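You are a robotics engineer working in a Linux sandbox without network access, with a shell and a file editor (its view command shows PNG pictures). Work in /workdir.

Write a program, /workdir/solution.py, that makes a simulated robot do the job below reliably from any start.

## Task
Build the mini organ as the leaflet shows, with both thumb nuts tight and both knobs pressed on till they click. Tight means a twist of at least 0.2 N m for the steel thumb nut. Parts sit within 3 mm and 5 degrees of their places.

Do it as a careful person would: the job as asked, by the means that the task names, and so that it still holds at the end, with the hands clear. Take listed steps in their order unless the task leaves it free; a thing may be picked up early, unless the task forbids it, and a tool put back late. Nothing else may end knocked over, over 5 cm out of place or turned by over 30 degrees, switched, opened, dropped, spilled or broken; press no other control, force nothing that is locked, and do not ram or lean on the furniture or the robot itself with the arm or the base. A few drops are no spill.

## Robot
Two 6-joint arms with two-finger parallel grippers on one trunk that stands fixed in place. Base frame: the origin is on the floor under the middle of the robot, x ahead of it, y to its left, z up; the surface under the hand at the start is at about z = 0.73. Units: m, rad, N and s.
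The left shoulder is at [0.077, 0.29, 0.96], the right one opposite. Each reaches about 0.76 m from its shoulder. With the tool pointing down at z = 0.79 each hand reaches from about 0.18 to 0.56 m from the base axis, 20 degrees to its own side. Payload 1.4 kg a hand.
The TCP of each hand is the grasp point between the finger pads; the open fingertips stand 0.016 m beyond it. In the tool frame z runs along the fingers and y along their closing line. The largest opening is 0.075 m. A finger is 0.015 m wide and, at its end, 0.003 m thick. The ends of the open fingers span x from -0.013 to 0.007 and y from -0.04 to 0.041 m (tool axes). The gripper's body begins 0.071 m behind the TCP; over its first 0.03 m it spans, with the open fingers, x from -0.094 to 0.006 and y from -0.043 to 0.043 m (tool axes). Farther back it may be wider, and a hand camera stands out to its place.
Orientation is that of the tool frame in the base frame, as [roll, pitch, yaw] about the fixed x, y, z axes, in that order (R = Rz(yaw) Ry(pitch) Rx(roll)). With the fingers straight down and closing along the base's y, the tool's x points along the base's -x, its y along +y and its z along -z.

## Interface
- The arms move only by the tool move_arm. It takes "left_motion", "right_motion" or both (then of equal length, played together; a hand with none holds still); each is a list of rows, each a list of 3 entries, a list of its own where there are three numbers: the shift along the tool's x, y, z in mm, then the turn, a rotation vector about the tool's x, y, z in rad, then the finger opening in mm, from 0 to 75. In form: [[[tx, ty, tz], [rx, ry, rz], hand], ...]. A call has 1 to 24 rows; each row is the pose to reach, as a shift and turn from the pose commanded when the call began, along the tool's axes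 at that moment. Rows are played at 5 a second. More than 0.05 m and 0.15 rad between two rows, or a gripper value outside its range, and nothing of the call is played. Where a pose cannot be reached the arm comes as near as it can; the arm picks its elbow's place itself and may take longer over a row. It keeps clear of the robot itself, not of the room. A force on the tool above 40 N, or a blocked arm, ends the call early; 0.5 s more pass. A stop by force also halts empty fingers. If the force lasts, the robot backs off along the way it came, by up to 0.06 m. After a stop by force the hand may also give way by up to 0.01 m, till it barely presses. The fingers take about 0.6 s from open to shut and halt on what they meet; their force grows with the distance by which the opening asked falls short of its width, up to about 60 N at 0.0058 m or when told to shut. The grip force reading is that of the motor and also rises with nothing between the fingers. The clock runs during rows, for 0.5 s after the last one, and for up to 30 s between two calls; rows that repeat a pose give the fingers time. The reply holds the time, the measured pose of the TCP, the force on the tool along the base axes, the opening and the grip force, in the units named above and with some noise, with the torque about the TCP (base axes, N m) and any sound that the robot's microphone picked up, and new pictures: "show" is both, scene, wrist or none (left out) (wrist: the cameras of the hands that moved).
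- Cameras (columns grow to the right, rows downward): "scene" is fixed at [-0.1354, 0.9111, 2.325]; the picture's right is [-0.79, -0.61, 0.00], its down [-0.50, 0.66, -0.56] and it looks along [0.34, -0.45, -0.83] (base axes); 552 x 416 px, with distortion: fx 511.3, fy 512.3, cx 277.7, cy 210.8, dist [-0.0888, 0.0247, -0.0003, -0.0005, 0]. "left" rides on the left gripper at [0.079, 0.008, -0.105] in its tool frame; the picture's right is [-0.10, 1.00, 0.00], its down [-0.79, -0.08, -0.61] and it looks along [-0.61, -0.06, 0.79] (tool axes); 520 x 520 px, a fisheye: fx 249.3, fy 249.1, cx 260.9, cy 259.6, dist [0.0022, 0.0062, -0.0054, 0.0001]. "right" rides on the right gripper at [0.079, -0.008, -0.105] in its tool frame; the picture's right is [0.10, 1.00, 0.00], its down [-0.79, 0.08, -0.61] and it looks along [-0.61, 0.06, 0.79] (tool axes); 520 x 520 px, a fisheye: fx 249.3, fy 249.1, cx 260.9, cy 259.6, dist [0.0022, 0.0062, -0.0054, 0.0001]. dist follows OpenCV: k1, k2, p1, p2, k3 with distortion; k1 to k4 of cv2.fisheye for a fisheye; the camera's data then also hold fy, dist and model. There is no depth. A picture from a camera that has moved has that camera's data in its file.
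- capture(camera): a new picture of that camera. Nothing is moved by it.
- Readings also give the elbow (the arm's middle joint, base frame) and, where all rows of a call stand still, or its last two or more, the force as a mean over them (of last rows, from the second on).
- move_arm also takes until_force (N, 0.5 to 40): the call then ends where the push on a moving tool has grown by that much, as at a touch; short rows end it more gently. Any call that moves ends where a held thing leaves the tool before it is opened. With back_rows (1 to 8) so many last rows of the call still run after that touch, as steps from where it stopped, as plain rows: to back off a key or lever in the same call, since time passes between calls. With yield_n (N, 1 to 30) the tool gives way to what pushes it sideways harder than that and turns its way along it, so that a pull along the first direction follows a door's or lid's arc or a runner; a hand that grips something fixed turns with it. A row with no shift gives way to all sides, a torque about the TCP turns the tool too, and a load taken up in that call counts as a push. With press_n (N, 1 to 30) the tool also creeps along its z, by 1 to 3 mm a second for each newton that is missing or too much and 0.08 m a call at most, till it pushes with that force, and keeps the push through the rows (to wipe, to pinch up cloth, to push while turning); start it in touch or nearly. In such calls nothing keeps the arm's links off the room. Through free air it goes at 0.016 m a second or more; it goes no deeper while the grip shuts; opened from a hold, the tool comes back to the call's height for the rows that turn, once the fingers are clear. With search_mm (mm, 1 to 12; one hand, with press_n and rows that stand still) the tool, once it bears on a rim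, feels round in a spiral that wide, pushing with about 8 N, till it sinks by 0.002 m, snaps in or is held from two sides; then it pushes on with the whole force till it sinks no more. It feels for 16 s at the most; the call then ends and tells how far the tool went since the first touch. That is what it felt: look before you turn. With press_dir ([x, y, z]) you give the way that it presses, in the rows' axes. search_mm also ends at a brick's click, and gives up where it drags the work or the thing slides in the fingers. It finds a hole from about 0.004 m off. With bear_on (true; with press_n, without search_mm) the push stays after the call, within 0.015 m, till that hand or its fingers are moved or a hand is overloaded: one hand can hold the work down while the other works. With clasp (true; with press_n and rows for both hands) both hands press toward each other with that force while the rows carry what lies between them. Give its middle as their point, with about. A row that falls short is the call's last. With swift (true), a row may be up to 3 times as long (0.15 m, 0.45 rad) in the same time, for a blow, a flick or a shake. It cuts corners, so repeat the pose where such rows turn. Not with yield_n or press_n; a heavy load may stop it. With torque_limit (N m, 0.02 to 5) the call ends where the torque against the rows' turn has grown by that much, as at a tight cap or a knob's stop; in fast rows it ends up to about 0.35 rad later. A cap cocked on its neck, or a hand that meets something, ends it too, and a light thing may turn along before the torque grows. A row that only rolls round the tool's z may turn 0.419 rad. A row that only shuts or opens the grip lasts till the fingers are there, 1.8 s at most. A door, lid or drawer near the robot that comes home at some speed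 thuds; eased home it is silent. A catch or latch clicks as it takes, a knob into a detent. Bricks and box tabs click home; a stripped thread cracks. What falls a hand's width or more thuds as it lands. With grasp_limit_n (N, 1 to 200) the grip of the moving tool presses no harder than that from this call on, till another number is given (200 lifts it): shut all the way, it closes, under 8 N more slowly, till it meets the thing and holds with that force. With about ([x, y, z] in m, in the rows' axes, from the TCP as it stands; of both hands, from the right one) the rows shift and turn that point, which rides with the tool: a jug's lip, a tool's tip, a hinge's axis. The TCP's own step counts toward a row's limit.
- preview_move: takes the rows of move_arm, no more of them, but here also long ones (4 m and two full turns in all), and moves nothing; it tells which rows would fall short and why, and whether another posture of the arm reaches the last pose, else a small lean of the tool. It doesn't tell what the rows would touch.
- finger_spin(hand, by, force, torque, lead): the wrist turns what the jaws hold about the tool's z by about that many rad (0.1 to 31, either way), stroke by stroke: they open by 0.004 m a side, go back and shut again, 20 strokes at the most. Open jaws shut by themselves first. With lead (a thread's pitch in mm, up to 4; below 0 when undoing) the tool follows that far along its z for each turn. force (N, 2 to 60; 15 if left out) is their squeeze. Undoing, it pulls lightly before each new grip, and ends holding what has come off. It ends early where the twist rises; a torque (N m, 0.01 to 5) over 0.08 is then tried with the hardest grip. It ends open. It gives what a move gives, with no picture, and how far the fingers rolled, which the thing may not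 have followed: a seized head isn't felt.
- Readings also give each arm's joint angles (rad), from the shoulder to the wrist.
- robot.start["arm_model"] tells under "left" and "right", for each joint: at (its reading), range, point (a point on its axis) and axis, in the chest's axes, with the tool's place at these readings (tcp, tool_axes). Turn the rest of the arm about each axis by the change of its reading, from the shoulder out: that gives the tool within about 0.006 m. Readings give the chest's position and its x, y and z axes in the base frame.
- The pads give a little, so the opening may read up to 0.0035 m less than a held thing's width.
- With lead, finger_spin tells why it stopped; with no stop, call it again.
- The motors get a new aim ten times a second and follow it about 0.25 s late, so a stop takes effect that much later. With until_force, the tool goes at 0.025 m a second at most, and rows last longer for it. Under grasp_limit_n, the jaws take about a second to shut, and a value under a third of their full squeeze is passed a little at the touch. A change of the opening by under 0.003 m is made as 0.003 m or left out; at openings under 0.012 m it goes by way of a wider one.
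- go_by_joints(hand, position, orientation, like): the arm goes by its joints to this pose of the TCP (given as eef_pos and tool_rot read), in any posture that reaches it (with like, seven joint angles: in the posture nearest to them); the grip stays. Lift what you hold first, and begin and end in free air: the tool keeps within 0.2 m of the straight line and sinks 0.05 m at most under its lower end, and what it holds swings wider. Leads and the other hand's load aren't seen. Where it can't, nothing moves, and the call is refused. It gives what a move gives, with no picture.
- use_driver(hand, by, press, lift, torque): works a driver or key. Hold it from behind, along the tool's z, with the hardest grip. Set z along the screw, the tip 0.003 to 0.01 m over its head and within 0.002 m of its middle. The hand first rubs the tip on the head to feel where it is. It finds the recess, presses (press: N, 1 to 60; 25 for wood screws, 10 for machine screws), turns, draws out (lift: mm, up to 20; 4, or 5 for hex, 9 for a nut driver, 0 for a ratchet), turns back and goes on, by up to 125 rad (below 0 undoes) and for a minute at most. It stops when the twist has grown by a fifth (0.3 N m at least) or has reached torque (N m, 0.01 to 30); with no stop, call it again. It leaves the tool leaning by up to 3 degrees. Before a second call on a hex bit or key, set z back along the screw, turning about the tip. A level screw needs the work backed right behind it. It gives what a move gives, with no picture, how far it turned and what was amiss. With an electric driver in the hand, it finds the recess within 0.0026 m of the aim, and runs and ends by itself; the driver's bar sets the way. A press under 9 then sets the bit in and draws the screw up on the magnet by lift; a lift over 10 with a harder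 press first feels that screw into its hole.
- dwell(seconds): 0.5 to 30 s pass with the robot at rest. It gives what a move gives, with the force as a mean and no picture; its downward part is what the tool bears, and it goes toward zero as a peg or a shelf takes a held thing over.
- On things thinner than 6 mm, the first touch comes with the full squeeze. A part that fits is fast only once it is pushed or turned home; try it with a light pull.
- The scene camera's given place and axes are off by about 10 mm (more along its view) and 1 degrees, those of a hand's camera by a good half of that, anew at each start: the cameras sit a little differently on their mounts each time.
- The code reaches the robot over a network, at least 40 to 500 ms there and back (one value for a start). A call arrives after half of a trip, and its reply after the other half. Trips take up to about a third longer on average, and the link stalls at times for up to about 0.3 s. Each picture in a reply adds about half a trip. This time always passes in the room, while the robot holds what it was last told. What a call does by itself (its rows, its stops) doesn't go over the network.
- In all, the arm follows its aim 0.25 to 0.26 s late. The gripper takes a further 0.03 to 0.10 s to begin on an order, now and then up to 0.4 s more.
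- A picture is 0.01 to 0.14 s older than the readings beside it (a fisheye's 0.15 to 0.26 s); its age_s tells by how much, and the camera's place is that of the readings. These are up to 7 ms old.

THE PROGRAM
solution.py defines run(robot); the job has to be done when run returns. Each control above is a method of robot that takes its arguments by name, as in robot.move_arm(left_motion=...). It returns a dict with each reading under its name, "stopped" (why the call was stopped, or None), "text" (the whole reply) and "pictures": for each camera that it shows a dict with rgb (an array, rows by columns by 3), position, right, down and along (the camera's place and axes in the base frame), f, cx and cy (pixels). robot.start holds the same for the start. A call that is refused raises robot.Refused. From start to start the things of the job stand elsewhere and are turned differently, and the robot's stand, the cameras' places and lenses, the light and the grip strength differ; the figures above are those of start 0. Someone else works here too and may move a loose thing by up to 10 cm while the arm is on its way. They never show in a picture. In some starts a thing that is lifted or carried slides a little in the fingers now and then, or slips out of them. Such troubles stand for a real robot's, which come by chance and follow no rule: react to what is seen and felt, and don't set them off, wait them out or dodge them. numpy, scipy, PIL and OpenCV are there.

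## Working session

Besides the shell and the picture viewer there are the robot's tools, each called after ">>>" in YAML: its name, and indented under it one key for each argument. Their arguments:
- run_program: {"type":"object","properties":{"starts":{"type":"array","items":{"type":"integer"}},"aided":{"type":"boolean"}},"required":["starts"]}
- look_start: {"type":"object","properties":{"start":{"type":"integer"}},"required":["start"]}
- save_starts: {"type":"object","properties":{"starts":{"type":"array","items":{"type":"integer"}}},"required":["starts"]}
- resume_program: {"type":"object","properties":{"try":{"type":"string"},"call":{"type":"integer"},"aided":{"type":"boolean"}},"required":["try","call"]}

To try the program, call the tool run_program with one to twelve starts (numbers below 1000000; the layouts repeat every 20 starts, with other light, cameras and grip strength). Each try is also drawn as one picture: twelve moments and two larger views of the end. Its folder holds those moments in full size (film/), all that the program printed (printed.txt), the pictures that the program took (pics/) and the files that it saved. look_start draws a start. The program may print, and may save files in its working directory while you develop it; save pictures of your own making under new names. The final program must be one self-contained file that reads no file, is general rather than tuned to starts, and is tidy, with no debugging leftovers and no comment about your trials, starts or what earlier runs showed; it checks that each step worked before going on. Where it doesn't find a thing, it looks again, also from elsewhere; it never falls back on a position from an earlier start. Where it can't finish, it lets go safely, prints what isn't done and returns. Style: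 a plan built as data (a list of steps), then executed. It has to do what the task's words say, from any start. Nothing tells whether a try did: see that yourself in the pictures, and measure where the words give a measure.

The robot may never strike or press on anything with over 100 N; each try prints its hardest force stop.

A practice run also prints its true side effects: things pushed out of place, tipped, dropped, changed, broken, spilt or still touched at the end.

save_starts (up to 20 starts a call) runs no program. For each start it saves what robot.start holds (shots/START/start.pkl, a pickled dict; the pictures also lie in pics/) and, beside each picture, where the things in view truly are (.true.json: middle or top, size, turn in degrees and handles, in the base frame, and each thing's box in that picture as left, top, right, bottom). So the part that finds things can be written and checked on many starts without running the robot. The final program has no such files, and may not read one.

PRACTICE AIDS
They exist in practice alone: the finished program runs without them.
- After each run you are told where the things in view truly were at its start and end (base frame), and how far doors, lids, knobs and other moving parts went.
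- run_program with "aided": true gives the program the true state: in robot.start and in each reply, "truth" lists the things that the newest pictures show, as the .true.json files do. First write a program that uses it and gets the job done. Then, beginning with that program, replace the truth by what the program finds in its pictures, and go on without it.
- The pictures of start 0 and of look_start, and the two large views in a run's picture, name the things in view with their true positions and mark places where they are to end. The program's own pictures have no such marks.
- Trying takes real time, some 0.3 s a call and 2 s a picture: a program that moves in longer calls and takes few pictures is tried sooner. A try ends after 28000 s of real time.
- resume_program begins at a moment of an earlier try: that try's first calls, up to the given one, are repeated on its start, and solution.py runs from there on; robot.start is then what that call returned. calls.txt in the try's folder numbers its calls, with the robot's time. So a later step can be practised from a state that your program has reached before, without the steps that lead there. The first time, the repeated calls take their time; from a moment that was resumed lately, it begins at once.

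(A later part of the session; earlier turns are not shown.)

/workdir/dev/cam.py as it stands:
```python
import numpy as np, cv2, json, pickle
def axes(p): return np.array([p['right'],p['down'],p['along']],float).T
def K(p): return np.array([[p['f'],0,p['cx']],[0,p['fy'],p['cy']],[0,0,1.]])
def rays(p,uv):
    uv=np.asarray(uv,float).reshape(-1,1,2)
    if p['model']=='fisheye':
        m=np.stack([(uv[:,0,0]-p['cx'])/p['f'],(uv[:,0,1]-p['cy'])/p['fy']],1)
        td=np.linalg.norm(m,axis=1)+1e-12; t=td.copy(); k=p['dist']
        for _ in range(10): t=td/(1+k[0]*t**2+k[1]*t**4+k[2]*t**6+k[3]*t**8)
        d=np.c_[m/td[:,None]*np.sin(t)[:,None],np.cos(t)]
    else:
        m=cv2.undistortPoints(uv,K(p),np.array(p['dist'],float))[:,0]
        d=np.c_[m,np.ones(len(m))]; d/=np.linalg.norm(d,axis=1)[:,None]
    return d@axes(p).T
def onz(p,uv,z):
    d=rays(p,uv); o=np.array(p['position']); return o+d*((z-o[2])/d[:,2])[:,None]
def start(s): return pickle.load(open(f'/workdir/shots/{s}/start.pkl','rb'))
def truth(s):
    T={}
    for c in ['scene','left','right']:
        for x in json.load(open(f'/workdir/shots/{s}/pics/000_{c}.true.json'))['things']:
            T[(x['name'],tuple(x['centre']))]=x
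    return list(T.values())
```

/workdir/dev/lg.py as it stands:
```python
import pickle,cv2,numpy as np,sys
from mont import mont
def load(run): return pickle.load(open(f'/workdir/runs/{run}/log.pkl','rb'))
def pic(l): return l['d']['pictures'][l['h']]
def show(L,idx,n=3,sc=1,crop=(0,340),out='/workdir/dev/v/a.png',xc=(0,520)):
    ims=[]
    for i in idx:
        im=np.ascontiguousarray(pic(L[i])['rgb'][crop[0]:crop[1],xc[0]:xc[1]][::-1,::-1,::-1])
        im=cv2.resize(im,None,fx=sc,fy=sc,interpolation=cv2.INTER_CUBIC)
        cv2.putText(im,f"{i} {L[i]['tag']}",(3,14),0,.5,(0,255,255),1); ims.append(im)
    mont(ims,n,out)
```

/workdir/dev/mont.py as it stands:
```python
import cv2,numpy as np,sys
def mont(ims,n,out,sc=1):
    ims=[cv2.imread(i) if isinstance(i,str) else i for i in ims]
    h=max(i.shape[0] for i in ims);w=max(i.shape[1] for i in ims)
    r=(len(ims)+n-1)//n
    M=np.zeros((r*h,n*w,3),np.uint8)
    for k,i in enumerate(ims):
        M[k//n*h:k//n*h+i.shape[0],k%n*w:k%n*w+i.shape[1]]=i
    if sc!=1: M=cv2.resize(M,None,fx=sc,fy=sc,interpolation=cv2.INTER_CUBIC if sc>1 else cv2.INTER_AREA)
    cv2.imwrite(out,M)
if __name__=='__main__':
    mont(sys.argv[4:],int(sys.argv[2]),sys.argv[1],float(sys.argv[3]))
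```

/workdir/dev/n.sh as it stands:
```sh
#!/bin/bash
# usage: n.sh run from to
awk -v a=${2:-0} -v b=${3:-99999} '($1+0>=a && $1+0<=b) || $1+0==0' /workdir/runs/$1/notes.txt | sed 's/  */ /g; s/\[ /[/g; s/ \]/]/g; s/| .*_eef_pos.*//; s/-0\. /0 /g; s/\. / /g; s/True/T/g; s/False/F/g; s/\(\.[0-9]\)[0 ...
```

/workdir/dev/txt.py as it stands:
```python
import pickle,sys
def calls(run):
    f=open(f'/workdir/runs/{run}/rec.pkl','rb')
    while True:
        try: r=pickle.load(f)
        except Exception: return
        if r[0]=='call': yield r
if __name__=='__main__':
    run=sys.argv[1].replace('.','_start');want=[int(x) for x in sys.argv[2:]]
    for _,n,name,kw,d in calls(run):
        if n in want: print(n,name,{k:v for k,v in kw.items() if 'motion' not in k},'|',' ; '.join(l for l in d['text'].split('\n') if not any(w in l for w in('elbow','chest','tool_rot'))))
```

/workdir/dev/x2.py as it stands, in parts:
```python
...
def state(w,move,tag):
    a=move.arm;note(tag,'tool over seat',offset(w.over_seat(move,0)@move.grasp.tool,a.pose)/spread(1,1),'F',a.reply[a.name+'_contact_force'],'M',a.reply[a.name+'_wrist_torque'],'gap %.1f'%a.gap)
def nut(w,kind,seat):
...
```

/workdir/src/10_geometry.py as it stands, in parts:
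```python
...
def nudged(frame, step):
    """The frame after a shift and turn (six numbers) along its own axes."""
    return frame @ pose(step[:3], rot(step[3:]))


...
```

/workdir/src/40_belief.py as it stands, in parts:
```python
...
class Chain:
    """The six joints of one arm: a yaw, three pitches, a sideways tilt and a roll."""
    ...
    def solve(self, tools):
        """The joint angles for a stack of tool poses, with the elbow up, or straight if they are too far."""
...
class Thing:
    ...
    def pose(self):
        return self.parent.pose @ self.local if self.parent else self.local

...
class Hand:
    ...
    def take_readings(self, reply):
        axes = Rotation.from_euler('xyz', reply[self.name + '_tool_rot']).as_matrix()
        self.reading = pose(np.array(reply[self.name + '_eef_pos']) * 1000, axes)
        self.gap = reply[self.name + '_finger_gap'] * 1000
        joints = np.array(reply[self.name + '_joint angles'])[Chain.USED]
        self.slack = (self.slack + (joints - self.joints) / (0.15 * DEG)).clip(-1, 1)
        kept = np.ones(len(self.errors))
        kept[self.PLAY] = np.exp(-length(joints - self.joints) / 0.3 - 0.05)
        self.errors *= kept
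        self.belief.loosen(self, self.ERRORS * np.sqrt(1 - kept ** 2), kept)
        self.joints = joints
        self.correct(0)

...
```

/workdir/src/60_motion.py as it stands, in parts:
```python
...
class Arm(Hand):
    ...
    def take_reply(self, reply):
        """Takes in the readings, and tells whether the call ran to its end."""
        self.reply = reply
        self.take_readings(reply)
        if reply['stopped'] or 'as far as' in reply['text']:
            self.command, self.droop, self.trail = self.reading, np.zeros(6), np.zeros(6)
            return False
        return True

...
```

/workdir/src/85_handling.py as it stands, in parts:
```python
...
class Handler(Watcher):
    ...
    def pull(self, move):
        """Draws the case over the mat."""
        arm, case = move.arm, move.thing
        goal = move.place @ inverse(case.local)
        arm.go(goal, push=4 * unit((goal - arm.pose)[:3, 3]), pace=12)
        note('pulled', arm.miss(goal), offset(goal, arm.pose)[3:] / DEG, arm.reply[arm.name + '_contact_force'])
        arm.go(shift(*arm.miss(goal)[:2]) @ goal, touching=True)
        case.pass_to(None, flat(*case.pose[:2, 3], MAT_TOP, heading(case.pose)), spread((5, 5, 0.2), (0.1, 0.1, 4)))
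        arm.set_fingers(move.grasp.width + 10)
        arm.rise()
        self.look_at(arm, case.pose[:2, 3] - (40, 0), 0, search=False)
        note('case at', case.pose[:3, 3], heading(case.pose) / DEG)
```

```bash
cd /workdir; W=150 dev/n.sh 011_start18 66 80; cd dev; cat v.py | head -40; python v.py -s 1.0 -n 3 011.3:105,111 011.2:46,40,41 011.18:69
```

```text
 66 213 SEATED E/B key T [0.8 -0.2 -0.4 -0.2 0.6 -0.5]
 66 213 PLAN ('E/B key', [382.0, 361.0], 'left', 'cost 2.8', [-12.0, -3.0, 4.0], 'pitch 0', [552.0, 136.0])
 67 218 pick E/B key T moved [-0.2 0 0 0.1 0 -0.] miss [-0.4 0.7 0.4]
 68 222 things + ['D/G/A key'] - ['D/G/A key']
 68 222 pick E/B key T moved [-0.2 0 0.1 0.1 0 -0.] miss [-0.2 0.4 -0.1]
 70 227 shut [-0.2 1 0.2 -0.2 -0.2 0.1] gap 21.0 of 16.6 60.2
 72 231 PLAN ('E/B key', [382.0, 361.0], 'left', 'cost 2.8', [-12.0, -3.0, 4.0], 'pitch 0', [552.0, 136.0])
 73 233 pick E/B key T moved [-0.1 0 0 0 0 0.1] miss [-0.1 -1 -1.]
 74 235 pick E/B key T moved [-0.2 -0.1 0 0 0 0.2] miss [-1 -0.9 -1.]
 76 238 shut [-1.1 -0.8 -1.3 -0.1 -0.3 0.2] gap 21.0 of 16.6 59.9
 78 242 PLAN ('E/B key', [382.0, 361.0], 'left', 'cost 2.8', [-12.0, -3.0, 4.0], 'pitch 0', [552.0, 136.0])
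 79 244 pick E/B key T moved [0.1 -2.8 0.3 0.3 -0.1 2.1] miss [0.8 -1.8 1.9]
 80 247 pick E/B key T moved [0.1 -2.8 0.3 0.3 -0.1 2.] miss [-0.3 -1.7 0.2]
"""v.py [-s scale] [-c y0,y1,x0,x1] [-n cols] [-r] run:n,n,n ...  pictures with their matches"""
import sys,pickle,glob,cv2,numpy as np
from mont import mont
a=sys.argv[1:];sc=1;crop=(20,400,60,460);cols=4;raw=False;gamma=.75
def records(run):
    f=open(glob.glob('/workdir/runs/%s/rec.pkl'%run)[0],'rb');out=[]
    while True:
        try: out.append(pickle.load(f))
        except Exception: return out
while a[0][0]=='-':
    o=a.pop(0)
    if o=='-s': sc=float(a.pop(0))
    if o=='-c': crop=tuple(map(int,a.pop(0).split(',')))
    if o=='-n': cols=int(a.pop(0))
    if o=='-g': gamma=float(a.pop(0))
    if o=='-r': raw=True
ims=[]
for x in a:
    run,ns=x.split(':');R=records(run.replace('.','_start'))
    for n in map(int,ns.split(',')):
        c=[r for r in R if r[0]=='call' and r[1]>=n and r[4]['pictures']][0];n=c[1]
        for k,p in c[4]['pictures'].items():
            rgb=cv2.imdecode(p['rgb'],1);im=cv2.resize((255*(rgb[...,::-1]/255.)**gamma).astype(np.uint8),None,fx=sc,fy=sc,interpolation=cv2.INTER_CUBIC)
            for r in R:
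                if r[0]=='look' and r[1]==n and not raw:
                    print(run,n,[(m['kind'][:4],m['parent'],' '.join('%.2f'%v for v in m['sc'])) for m in r[3] if m['parent'] or m['kind']=='case' or not m['ok']])
                    for m in r[3]:
                        for q,h in zip(m['uv'],m['hits']): cv2.circle(im,tuple(np.round(((q+.5)*sc-.5)*8).astype(int)),5,((0,255,0) if m['ok'] else (0,255,255)) if h>.5 else (255,0,255),-1,cv2.LINE_AA,3)
            if k!='scene': im=np.ascontiguousarray(im[int(crop[0]*sc):int(crop[1]*sc),int(crop[2]*sc):int(crop[3]*sc)][::-1,::-1])
            cv2.putText(im,'%s:%d'%(run,n),(3,14),0,.5,(0,255,255),1);ims.append(im)
mont(ims,cols,'v/a.png')
011.3 105 []
011.3 111 []
011.2 46 [('case', None, '0.60 0.53 1.00 0.50 0.71 1.41'), ('blac', None, '0.82 0.42 0.67 1.00 0.34 3.03')]
011.2 41 [('boar', None, '0.01 0.02 0.99 0.50 0.37 0.53'), ('cove', None, '0.18 0.53 0.64 0.14 1.00 0.59')]
011.2 41 [('boar', None, '0.01 0.02 0.99 0.50 0.37 0.53'), ('cove', None, '0.18 0.53 0.64 0.14 1.00 0.59')]
011.18 73 [('case', None, '0.79 0.74 0.97 0.50 0.52 1.14')]
```

View /workdir/dev/v/a.png

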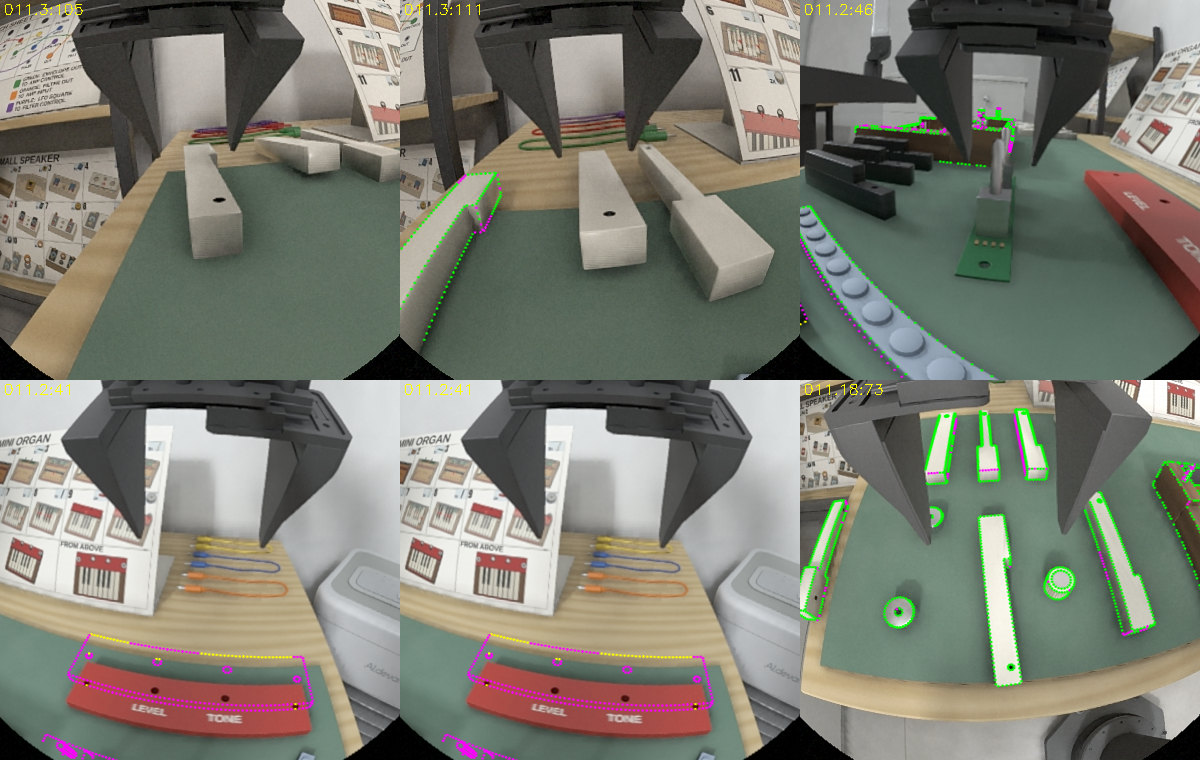

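```bash
cd /workdir; cat src/00_head.py; grep -n "^def \|^class \|    def " src/10_geometry.py | tr '\n' ' '; echo; cat dev/core.py dev/build.sh dev/ed.py; sed -n '/^class Shape/,$p' src/10_geometry.py; cat dev/t4.py
```

```text
"""Builds the mini organ with two arms, guided by the cameras on the hands.

All lengths are millimetres and all angles radians. The frame of the case, which every fitted part
shares, has x away from the player, y to the left and z up.
"""
import itertools
from collections import Counter, namedtuple
from functools import lru_cache

import cv2
import numpy as np
from scipy.linalg import block_diag
from scipy.spatial import ConvexHull
from scipy.spatial.transform import Rotation

7:def rot(vector): 11:def rotvec(matrix): 15:def pose(place=(0, 0, 0), axes=None): 23:def shift(x=0., y=0., z=0.): 27:def turn(x=0., y=0., z=0.): 31:def inverse(frame): 35:def apply(frame, points): 39:def nudged(frame, step): 44:def offset(frame, other): 50:def blend(frame, other, share): 54:def unit(vectors): 59:def length(vector): 63:def wrapped(angle): 67:def heading(frame): 71:def lean(frame): 75:def flat(x, y, z, yaw): 79:def pointing(yaw, pitch): 84:def carrier(frame): 90:def spread(shifts, turns): 97:class Solid: 100:    def __init__(self, corners, paint, traced=True): 113:    def distance(self, points): 117:    def entry(self, eye, points, swell): 126:    def edge_samples(self, spacing): 135:def box(xs, ys, zs, paint, traced=True): 139:def post(x, y, rings, paint, sides=20, traced=True): 147:def hole(x, y, z, radius): 152:class Shape: 155:    def __init__(self, solids, spacing=3.): 168:    def creases(self, solid, rows): 176:    def distance(self, points): 179:    def entries(self, eye, points, swell=0.): 182:    def hides(self, eye, points, swell): 188:    def paints_seen(self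, eye, points): 193:    def edges_seen(self, eye): 
import os
os.environ.setdefault('OPENBLAS_NUM_THREADS','1')
import glob,time,sys,pickle
for _f in sorted(glob.glob('/workdir/src/[0-9]*.py')): exec(compile(open(_f).read(),_f,'exec'))
from lg import load,pic,show
from mont import mont
import cam
np.set_printoptions(precision=2,suppress=True,linewidth=200)
def draw(picture,matches,sc=2,crop=(0,360),xc=(0,520),label='',gamma=.75):
    im=cv2.resize(np.ascontiguousarray((255*(picture['rgb'][...,::-1]/255.)**gamma).astype(np.uint8)),None,fx=sc,fy=sc,interpolation=cv2.INTER_CUBIC)
    for m in matches:
        if not len(m.index): continue
        uv=m.search_lines()[0]; hits=getattr(m,'hits',np.zeros(len(uv)))
        for q,hh in zip(uv,hits):
            cv2.circle(im,tuple(np.round(((q+.5)*sc-.5)*8).astype(int)),7,(0,255,0) if hh>.5 else (255,0,255),-1,cv2.LINE_AA,3)
    im=np.ascontiguousarray(im[int(crop[0]*sc):int(crop[1]*sc),int(xc[0]*sc):int(xc[1]*sc)][::-1,::-1]); cv2.putText(im,label,(3,14),0,.5,(0,255,255),1)
    return im
PC=dict(mat=(60,110,60),table=(120,190,220),brown=(30,60,110),orange=(0,140,255),felt=(160,60,200),red=(0,0,255),green=(0,255,0),blue=(255,120,0),white=(255,255,255),steel=(255,255,0),black=(90,0,90))
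def classes(v,crop=(0,360)):
    im=sum(v.chances[k][...,None]*np.array(c) for k,c in PC.items()).clip(0,255).astype(np.uint8)
    return np.ascontiguousarray(im[crop[0]:crop[1]][::-1,::-1])
def records(run):
    f=open(glob.glob('/workdir/runs/%s/rec.pkl'%run)[0],'rb');out=[]
    while True:
        try: out.append(pickle.load(f))
        except Exception: return out
def undo(d): return dict(d,pictures={k:dict(v,rgb=cv2.imdecode(v['rgb'],1)) for k,v in d['pictures'].items()})
class Replay:
    class Refused(Exception): pass
    def __init__(s,run,n=0):
        s.calls=[r for r in records(run) if r[0]=='call'];s.start=undo(s.calls[0][4]);s.n=n
    def __getattr__(s,name):
        def call(**kw):
            s.n+=1;return undo(s.calls[s.n][4])
        return call
def note(*a): print(*a)
def topmap(sc,s=None,k=2.):
    im=np.full((int(620/k),int(1150/k),3),255,np.uint8);o=sc.case.pose[:3,3] if sc.case else np.array([400,0,0])
    P=lambda p:np.round(np.c_[(575-p[:,1]+o[1])/k,(320-p[:,0]+o[0])/k]).astype(np.int32)
    cv2.polylines(im,[P(apply(sc.mat.frame,[(a*sc.mat.half[0],b*sc.mat.half[1],0) for a,b in((1,1),(1,-1),(-1,-1),(-1,1))]))],True,(0,120,0))
    for t in sc.things:
        for so in t.shape.solids:
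            col={'white':(180,180,180),'hole':(0,0,255),None:(100,100,100),'grey':(255,255,0),'black':(0,0,0)}.get(so.paint) or PC[so.paint]
            cv2.fillConvexPoly(im,cv2.convexHull(P(apply(t.pose,so.corners))),col)
        if lean(t.pose)>.06: cv2.putText(im,'%d'%(lean(t.pose)/DEG),tuple(P(t.pose[None,:3,3])[0].tolist()),0,.4,(255,0,255))
    for c in (aligned_truth(sc,s) if s is not None else []): cv2.circle(im,tuple(P(c['f'][None,:3,3])[0].tolist()),3,(255,0,0),1)
    cv2.putText(im,str(s),(4,14),0,.5,(0,0,0));return im
def aligned_truth(sc,s):
    T=cam.truth(s%20)
    for t in T: t['f']=flat(*np.array(t['centre'])*1000,(t['yaw']+90)*DEG)
    c=[t for t in T if 'case' in t['name']][0];A=flat(*sc.case.pose[:2,3],769,heading(sc.case.pose))@inverse(c['f'])
    for t in T: t['f']=A@t['f']
    return T
#!/bin/bash
# usage: build.sh [experiment file]
cd /workdir
if [ -z "$1" ]; then cat src/[0-9]*.py | grep -v '^ *note(' > solution.py; else cat src/[0-9]*.py dev/rec.py dev/$1 > solution.py; fi
python -m py_compile solution.py && rm -rf __pycache__ && wc -l solution.py
def sub(f,a,b,n=1):
    import glob
    f=glob.glob('/workdir/src/%s*.py'%f)[0] if '/' not in f else f
    s=open(f).read(); assert s.count(a)==n,(f,a,s.count(a)); open(f,'w').write(s.replace(a,b))
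def between(f,a,b,new):
    import glob
    f=glob.glob('/workdir/src/%s*.py'%f)[0] if '/' not in f else f
    s=open(f).read(); assert s.count(a)==1,(f,a,s.count(a)); i=s.index(a); j=s.index(b,i+1) if b else len(s); open(f,'w').write(s[:i]+new+s[j:])
class Shape:
    """A thing made of convex solids, with sample points along its edges."""

    def __init__(self, solids, spacing=3.):
        self.solids = solids
        self.corners = np.vstack([solid.corners for solid in solids])
        self.low, self.high = self.corners.min(0), self.corners.max(0)
        self.middle, self.radius = (self.low + self.high) / 2, length(self.high - self.low) / 2
        self.bounds = box(*zip(self.low, self.high), None)
        self.paints = np.array([solid.paint for solid in solids] + ['air'], object)
        samples = [self.creases(solid, solid.edge_samples(spacing)) for solid in solids]
        self.owner = np.repeat(np.arange(len(solids)), [len(rows) for rows in samples])
        self.points, self.along, self.first, self.second = np.split(np.vstack(samples), 4, axis=1)
        self.traced = np.array([solid.traced for solid in solids])[self.owner]
        self.sharp = (self.first * self.second).sum(1) < 0.75

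    def creases(self, solid, rows):
        """The rows without those where another solid of the same paint carries a face on beyond the edge."""
        for other in self.solids:
            if other is not solid and other.paint == solid.paint:
                for side in (0.2, -0.2):
                    rows = rows[other.distance(rows[:, :3] + side * unit(rows[:, 6:9] - rows[:, 9:])) > 0]
        return rows

    def distance(self, points):
        return np.min([solid.distance(points) for solid in self.solids], axis=0)

    def entries(self, eye, points, swell=0.):
        return np.array([solid.entry(eye, points, swell) for solid in self.solids])

    def hides(self, eye, points, swell):
        hidden = self.bounds.entry(eye, points, swell) < 1
        if hidden.any():
            hidden[hidden] = self.entries(eye, points[hidden], swell).min(0) < 1
        return hidden

    def paints_seen(self, eye, points):
        """The paint that each line of sight meets first, or 'air'."""
        entries = self.entries(eye, points)
        return self.paints[np.where(np.isfinite(entries.min(0)), entries.argmin(0), -1)]

    def edges_seen(self, eye):
        """The numbers of the samples that show from the eye."""
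        sight = eye - self.points
        one, two = (sight * self.first).sum(1) > 0, (sight * self.second).sum(1) > 0
        index = np.flatnonzero(self.traced & ((one != two) | (one & two & self.sharp)))
        return index[~self.hides(eye, self.points[index], -0.1)]


from core import *
def istrue(sc,s,t):
    T=aligned_truth(sc,s);c=apply(t.pose,(t.shape.low+t.shape.high)/2);d=[length(c-x['f'][:3,3]) for x in T];j=int(np.argmin(d))
    if d[j]>14 or t.kind in ROUND: return None
    dy=wrapped(heading(t.pose)-heading(T[j]['f']))/DEG
    if t.kind in('strip','board'): dy=(dy+90)%180-90
    return j,d[j],dy,T[j]['tilt']
def replay(run,s,verbose):
    R=Replay(run);w=Watcher(R);sc=w.scene;t0=time.time();ims=[]
    for c in R.calls[1:]:
        d=undo(c[4]);a=w.arms['right_motion' in c[3]];a.take_reply(d)
        if not d['pictures']: continue
        before=list(sc.things);k=w.look(a,bool(sc.case))
        for t in sc.things:
            if t not in before and verbose and t in k.matches:
                m=k.matches[t];tr=istrue(sc,s,t)
                if verbose(t,tr):
                    u,v=k.view.project(apply(m.pose,(t.shape.low+t.shape.high)/2));r=28 if t.kind in ROUND else 70;u=np.clip(u,r,520-r);v=np.clip(v,r,520-r)
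                    im=draw(k.view.lens,[m],sc=75/r,crop=(v-r,v+r),xc=(u-r,u+r),label='%d.%d %s t%d'%(s,c[1],t.kind[:4],lean(t.pose)/DEG))
                    cv2.putText(im,'%d %d %d %d %d'%(m.edges*100,m.paint*100,m.clear*100,m.holes*100,m.ends*100 if t.kind.endswith('key') else length(m.eye)),(1,145),0,.4,(0,255,255));ims.append(im)
    txt='';used=set();T=aligned_truth(sc,s)
    for t in sc.things:
        tr=istrue(sc,s,t)
        if tr:
            used.add(tr[0])
            if tr[1]>8 or abs(tr[2])>4 or abs(lean(t.pose)/DEG-tr[3])>5: txt+=' [%s off %.1f yaw %.0f tilt %.0f/%d]'%(t.kind,tr[1],tr[2],lean(t.pose)/DEG,tr[3])
        elif t.kind not in('cover',*ROUND): txt+=' (%s %d %d t%d)'%(t.kind[:5],*t.pose[:2,3],lean(t.pose)/DEG)
    print(s,''.join(str(sum(t.kind==k for t in sc.things)) for k in SHAPES),'%.0fs'%(time.time()-t0),txt,'miss',[(T[j]['name'][6:11],T[j]['centre'][:2],T[j]['tilt']) for j in range(len(T)) if j not in used],'mat',sc.mat.half.round(),flush=True)
    return topmap(sc,s,2.5),ims
def job(run): return replay(run,int(run.split('start')[1]),V)
if __name__=='__main__':
    import multiprocessing as mp
    cv2.setNumThreads(1)
    V=eval('lambda t,tr:'+sys.argv[1]);runs=[os.path.basename(r) for p in sys.argv[2:] for r in sorted(glob.glob('/workdir/runs/'+p))]
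    res=mp.Pool(2).map(job,runs,1);mont([r[0] for r in res],4,'v/b.png');ims=[i for r in res for i in r[1]]
    if ims: mont(ims[:84],12,'v/a.png')
```

```bash
cd /workdir/dev; cat > f5.py <<'E'
from core import *
from txt import calls
import sys
np.set_printoptions(precision=1,suppress=True,linewidth=200)
def rd(d,h): return pose(np.array(d[h+'_eef_pos'])*1000,Rotation.from_euler('xyz',d[h+'_tool_rot']).as_matrix())
run,h,a,b=sys.argv[1].replace('.','_start'),sys.argv[2],int(sys.argv[3]),int(sys.argv[4])
for _,n,name,kw,d in calls(run):
    if n==0: ch=Chain(d,h);cmd=rd(d,h);continue
    if h+'_motion' in kw:
        r=kw[h+'_motion'][-1];cmd=nudged(cmd,np.r_[r[0],r[1]])
        if d['stopped'] or 'as far as' in d['text']: cmd=rd(d,h)
        if a<=n<=b: print(n,len(kw[h+'_motion']),bool(d['stopped']),(ch.solve(cmd)[0]-ch.solve(rd(d,h))[0])*1000,(cmd-rd(d,h))[:3,3],d[h+'_contact_force'],d[h+'_wrist_torque'][2],'j6 %.2f gap %.1f'%(d[h+'_joint angles'][6],d[h+'_finger_gap']*1000))
E
python f5.py 011.12 left 40 47; python f5.py 011.14 right 29 37;python f5.py 011.14 right 58 65; python txt.py 011.2 41 | cut -c1-600
```

```text
40 7 False [ 3.2  6.2 -0.5 -0.4 -0.5 -1.1] [-0.4 -1.1 -1.6] [-0.1, 0.6, 1.0] -0.03 j6 -0.85 gap 42.0
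41 5 False [ 2.8  3.4  2.6 -1.8 -1.1  2.2] [-1.  -1.4 -1.4] [0.1, 0.5, 0.5] -0.01 j6 -0.85 gap 42.0
42 1 False [ 0.7  2.2  2.2 -2.9 -2.7  2.2] [-0.5 -0.9 -1.1] [0.1, -0.3, -0.5] 0.02 j6 -0.85 gap 23.3
43 22 True [0. 0. 0. 0. 0. 0.] [0. 0. 0.] [0.9, 1.3, -2.0] 0.0 j6 -0.85 gap 0.0
44 14 False [-0.4  4.6 -5.6  2.6  2.9  5.5] [ 0.6  0.6 -0. ] [-0.6, -0.2, 0.1] 0.0 j6 -0.37 gap 74.6
45 20 False [-1.9  3.7 -1.5  1.7 -4.4  6.6] [ 0.4 -0.  -0.3] [-3.2, -3.5, 1.2] -0.03 j6 0.56 gap 74.6
46 6 False [-0.5  6.1  1.  -2.  -1.4  2. ] [-0.3 -0.6 -2. ] [0.1, -0.2, -0.7] -0.02 j6 0.56 gap 74.6
47 7 False [ 3.4  6.6  0.2 -3.  -1.   9.4] [ 0.6 -1.6 -2.2] [-0.3, -0.1, 0.5] 0.0 j6 0.56 gap 49.5
29 7 False [-0.2  3.8  1.4 -6.4  3.2 -0.7] [ 0.2 -0.6 -1.7] [-1.5, 0.3, 0.2] 0.02 j6 1.58 gap 75.0
30 5 False [ 3.1  5.   4.4 -6.4  1.5 -1.1] [-1.4  1.  -2.6] [1.7, 0.1, -0.1] -0.03 j6 1.58 gap 75.0
31 1 False [ 1.5  3.9  0.5 -1.6  1.4 -2.7] [-0.8  0.4 -1.5] [-0.5, -0.3, 2.2] 0.0 j6 1.58 gap 57.1
32 8 True [0. 0. 0. 0. 0. 0.] [0. 0. 0.] [-3.1, 0.0, -0.5] 0.0 j6 1.59 gap 0.0
33 4 False [ 3.1 -5.2 -5.8  2.7  1.9  1.9] [1.8 0.8 3.2] [0.2, 0.2, -0.3] 0.01 j6 1.59 gap 75.0
34 20 False [ 1.7 -0.4  9.1 -9.  -2.9 -0.8] [-0.6  1.1 -2.1] [0.5, -0.8, 1.6] -0.01 j6 0.04 gap 75.0
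35 19 False [-2.9 -3.9 -2.5  0.8  0.7  0.1] [ 1.1 -1.2  2. ] [0.2, -0.4, -0.2] 0.02 j6 1.58 gap 75.0
36 6 False [-1.6  1.8 -0.1 -2.2  0.8  0.5] [ 0.4 -0.7 -0.6] [-1.5, 0.3, -0.1] -0.02 j6 1.58 gap 75.0
37 7 False [-3.1  4.1  0.1 -5.1  0.4  0.5] [ 0.5 -1.2 -1.5] [-0.9, 0.1, 0.7] 0.0 j6 1.58 gap 75.0
58 4 False [-1.9  6.6  0.8 -5.   0.5 -1.3] [ 0.5 -0.9 -3.1] [-0.5, -1.1, -0.7] -0.01 j6 1.49 gap 20.7
59 4 False [-0.5  7.4  4.3 -3.9  3.1  5.5] [-0.8 -1.2 -4.4] [-0.3, 0.9, 0.3] -0.03 j6 1.49 gap 20.7
60 6 False [-3.2 48.3 26.9  4.7 34.6  0.7] [-12.8 -14.1 -28.6] [0.1, 0.8, 9.1] -0.03 j6 1.49 gap 20.7
61 6 False [-4.6 90.  44.2 15.5 74.  -2. ] [-24.9 -27.9 -50.5] [-1.8, -0.1, 16.4] 0.02 j6 1.50 gap 20.7
62 6 False [ -0.  138.7  73.5  10.8 121.2  -1.2] [-41.  -42.2 -75.8] [-0.7, -0.1, 24.8] -0.04 j6 1.50 gap 20.7
63 9 False [  0.6   5.2 -10.5   9.9   3.    0.9] [ 0.3 -0.1  0.1] [1.1, -0.9, -0.4] -0.01 j6 1.50 gap 20.7
64 1 False [  0.3   5.  -12.7  10.3   2.9   0.7] [0.9 0.1 0.7] [0.4, -0.5, 0.1] -0.01 j6 1.50 gap 25.8
65 7 False [-0.6 -5.2 -5.   4.8  1.6  3.2] [ 1.1 -0.1  3.5] [1.4, 0.3, -1.1] -0.01 j6 1.49 gap 25.8
41 move_arm {'show': 'wrist'} | t: 158.3 ; left_eef_pos: [0.2696, 0.4013, 0.9395] ; left_contact_force: [-1.0, 0.2, 0.7] ; left_wrist_torque: [0.03, -0.01, -0.03] ; left_finger_gap: 0.0751 ; left_grip_force: 0.1 ; left_joint angles: [-0.428, -0.093, 0.0, 2.059, 1.045, 1.553, -0.19] ; right_eef_pos: [0.6163, -0.2644, 0.9039] ; right_contact_force: [2.2, 0.7, 2.2] ; right_wrist_torque: [-0.03, 0.04, 0.02] ; right_finger_gap: 0.0751 ; right_grip_force: 0.1 ; right_joint angles: [0.075, 1.035, 0.0, 0.593, 1.073, 1.609, 0.009] ; right joints allow a turn about the tool's z of: [2.094, -2.094]
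```

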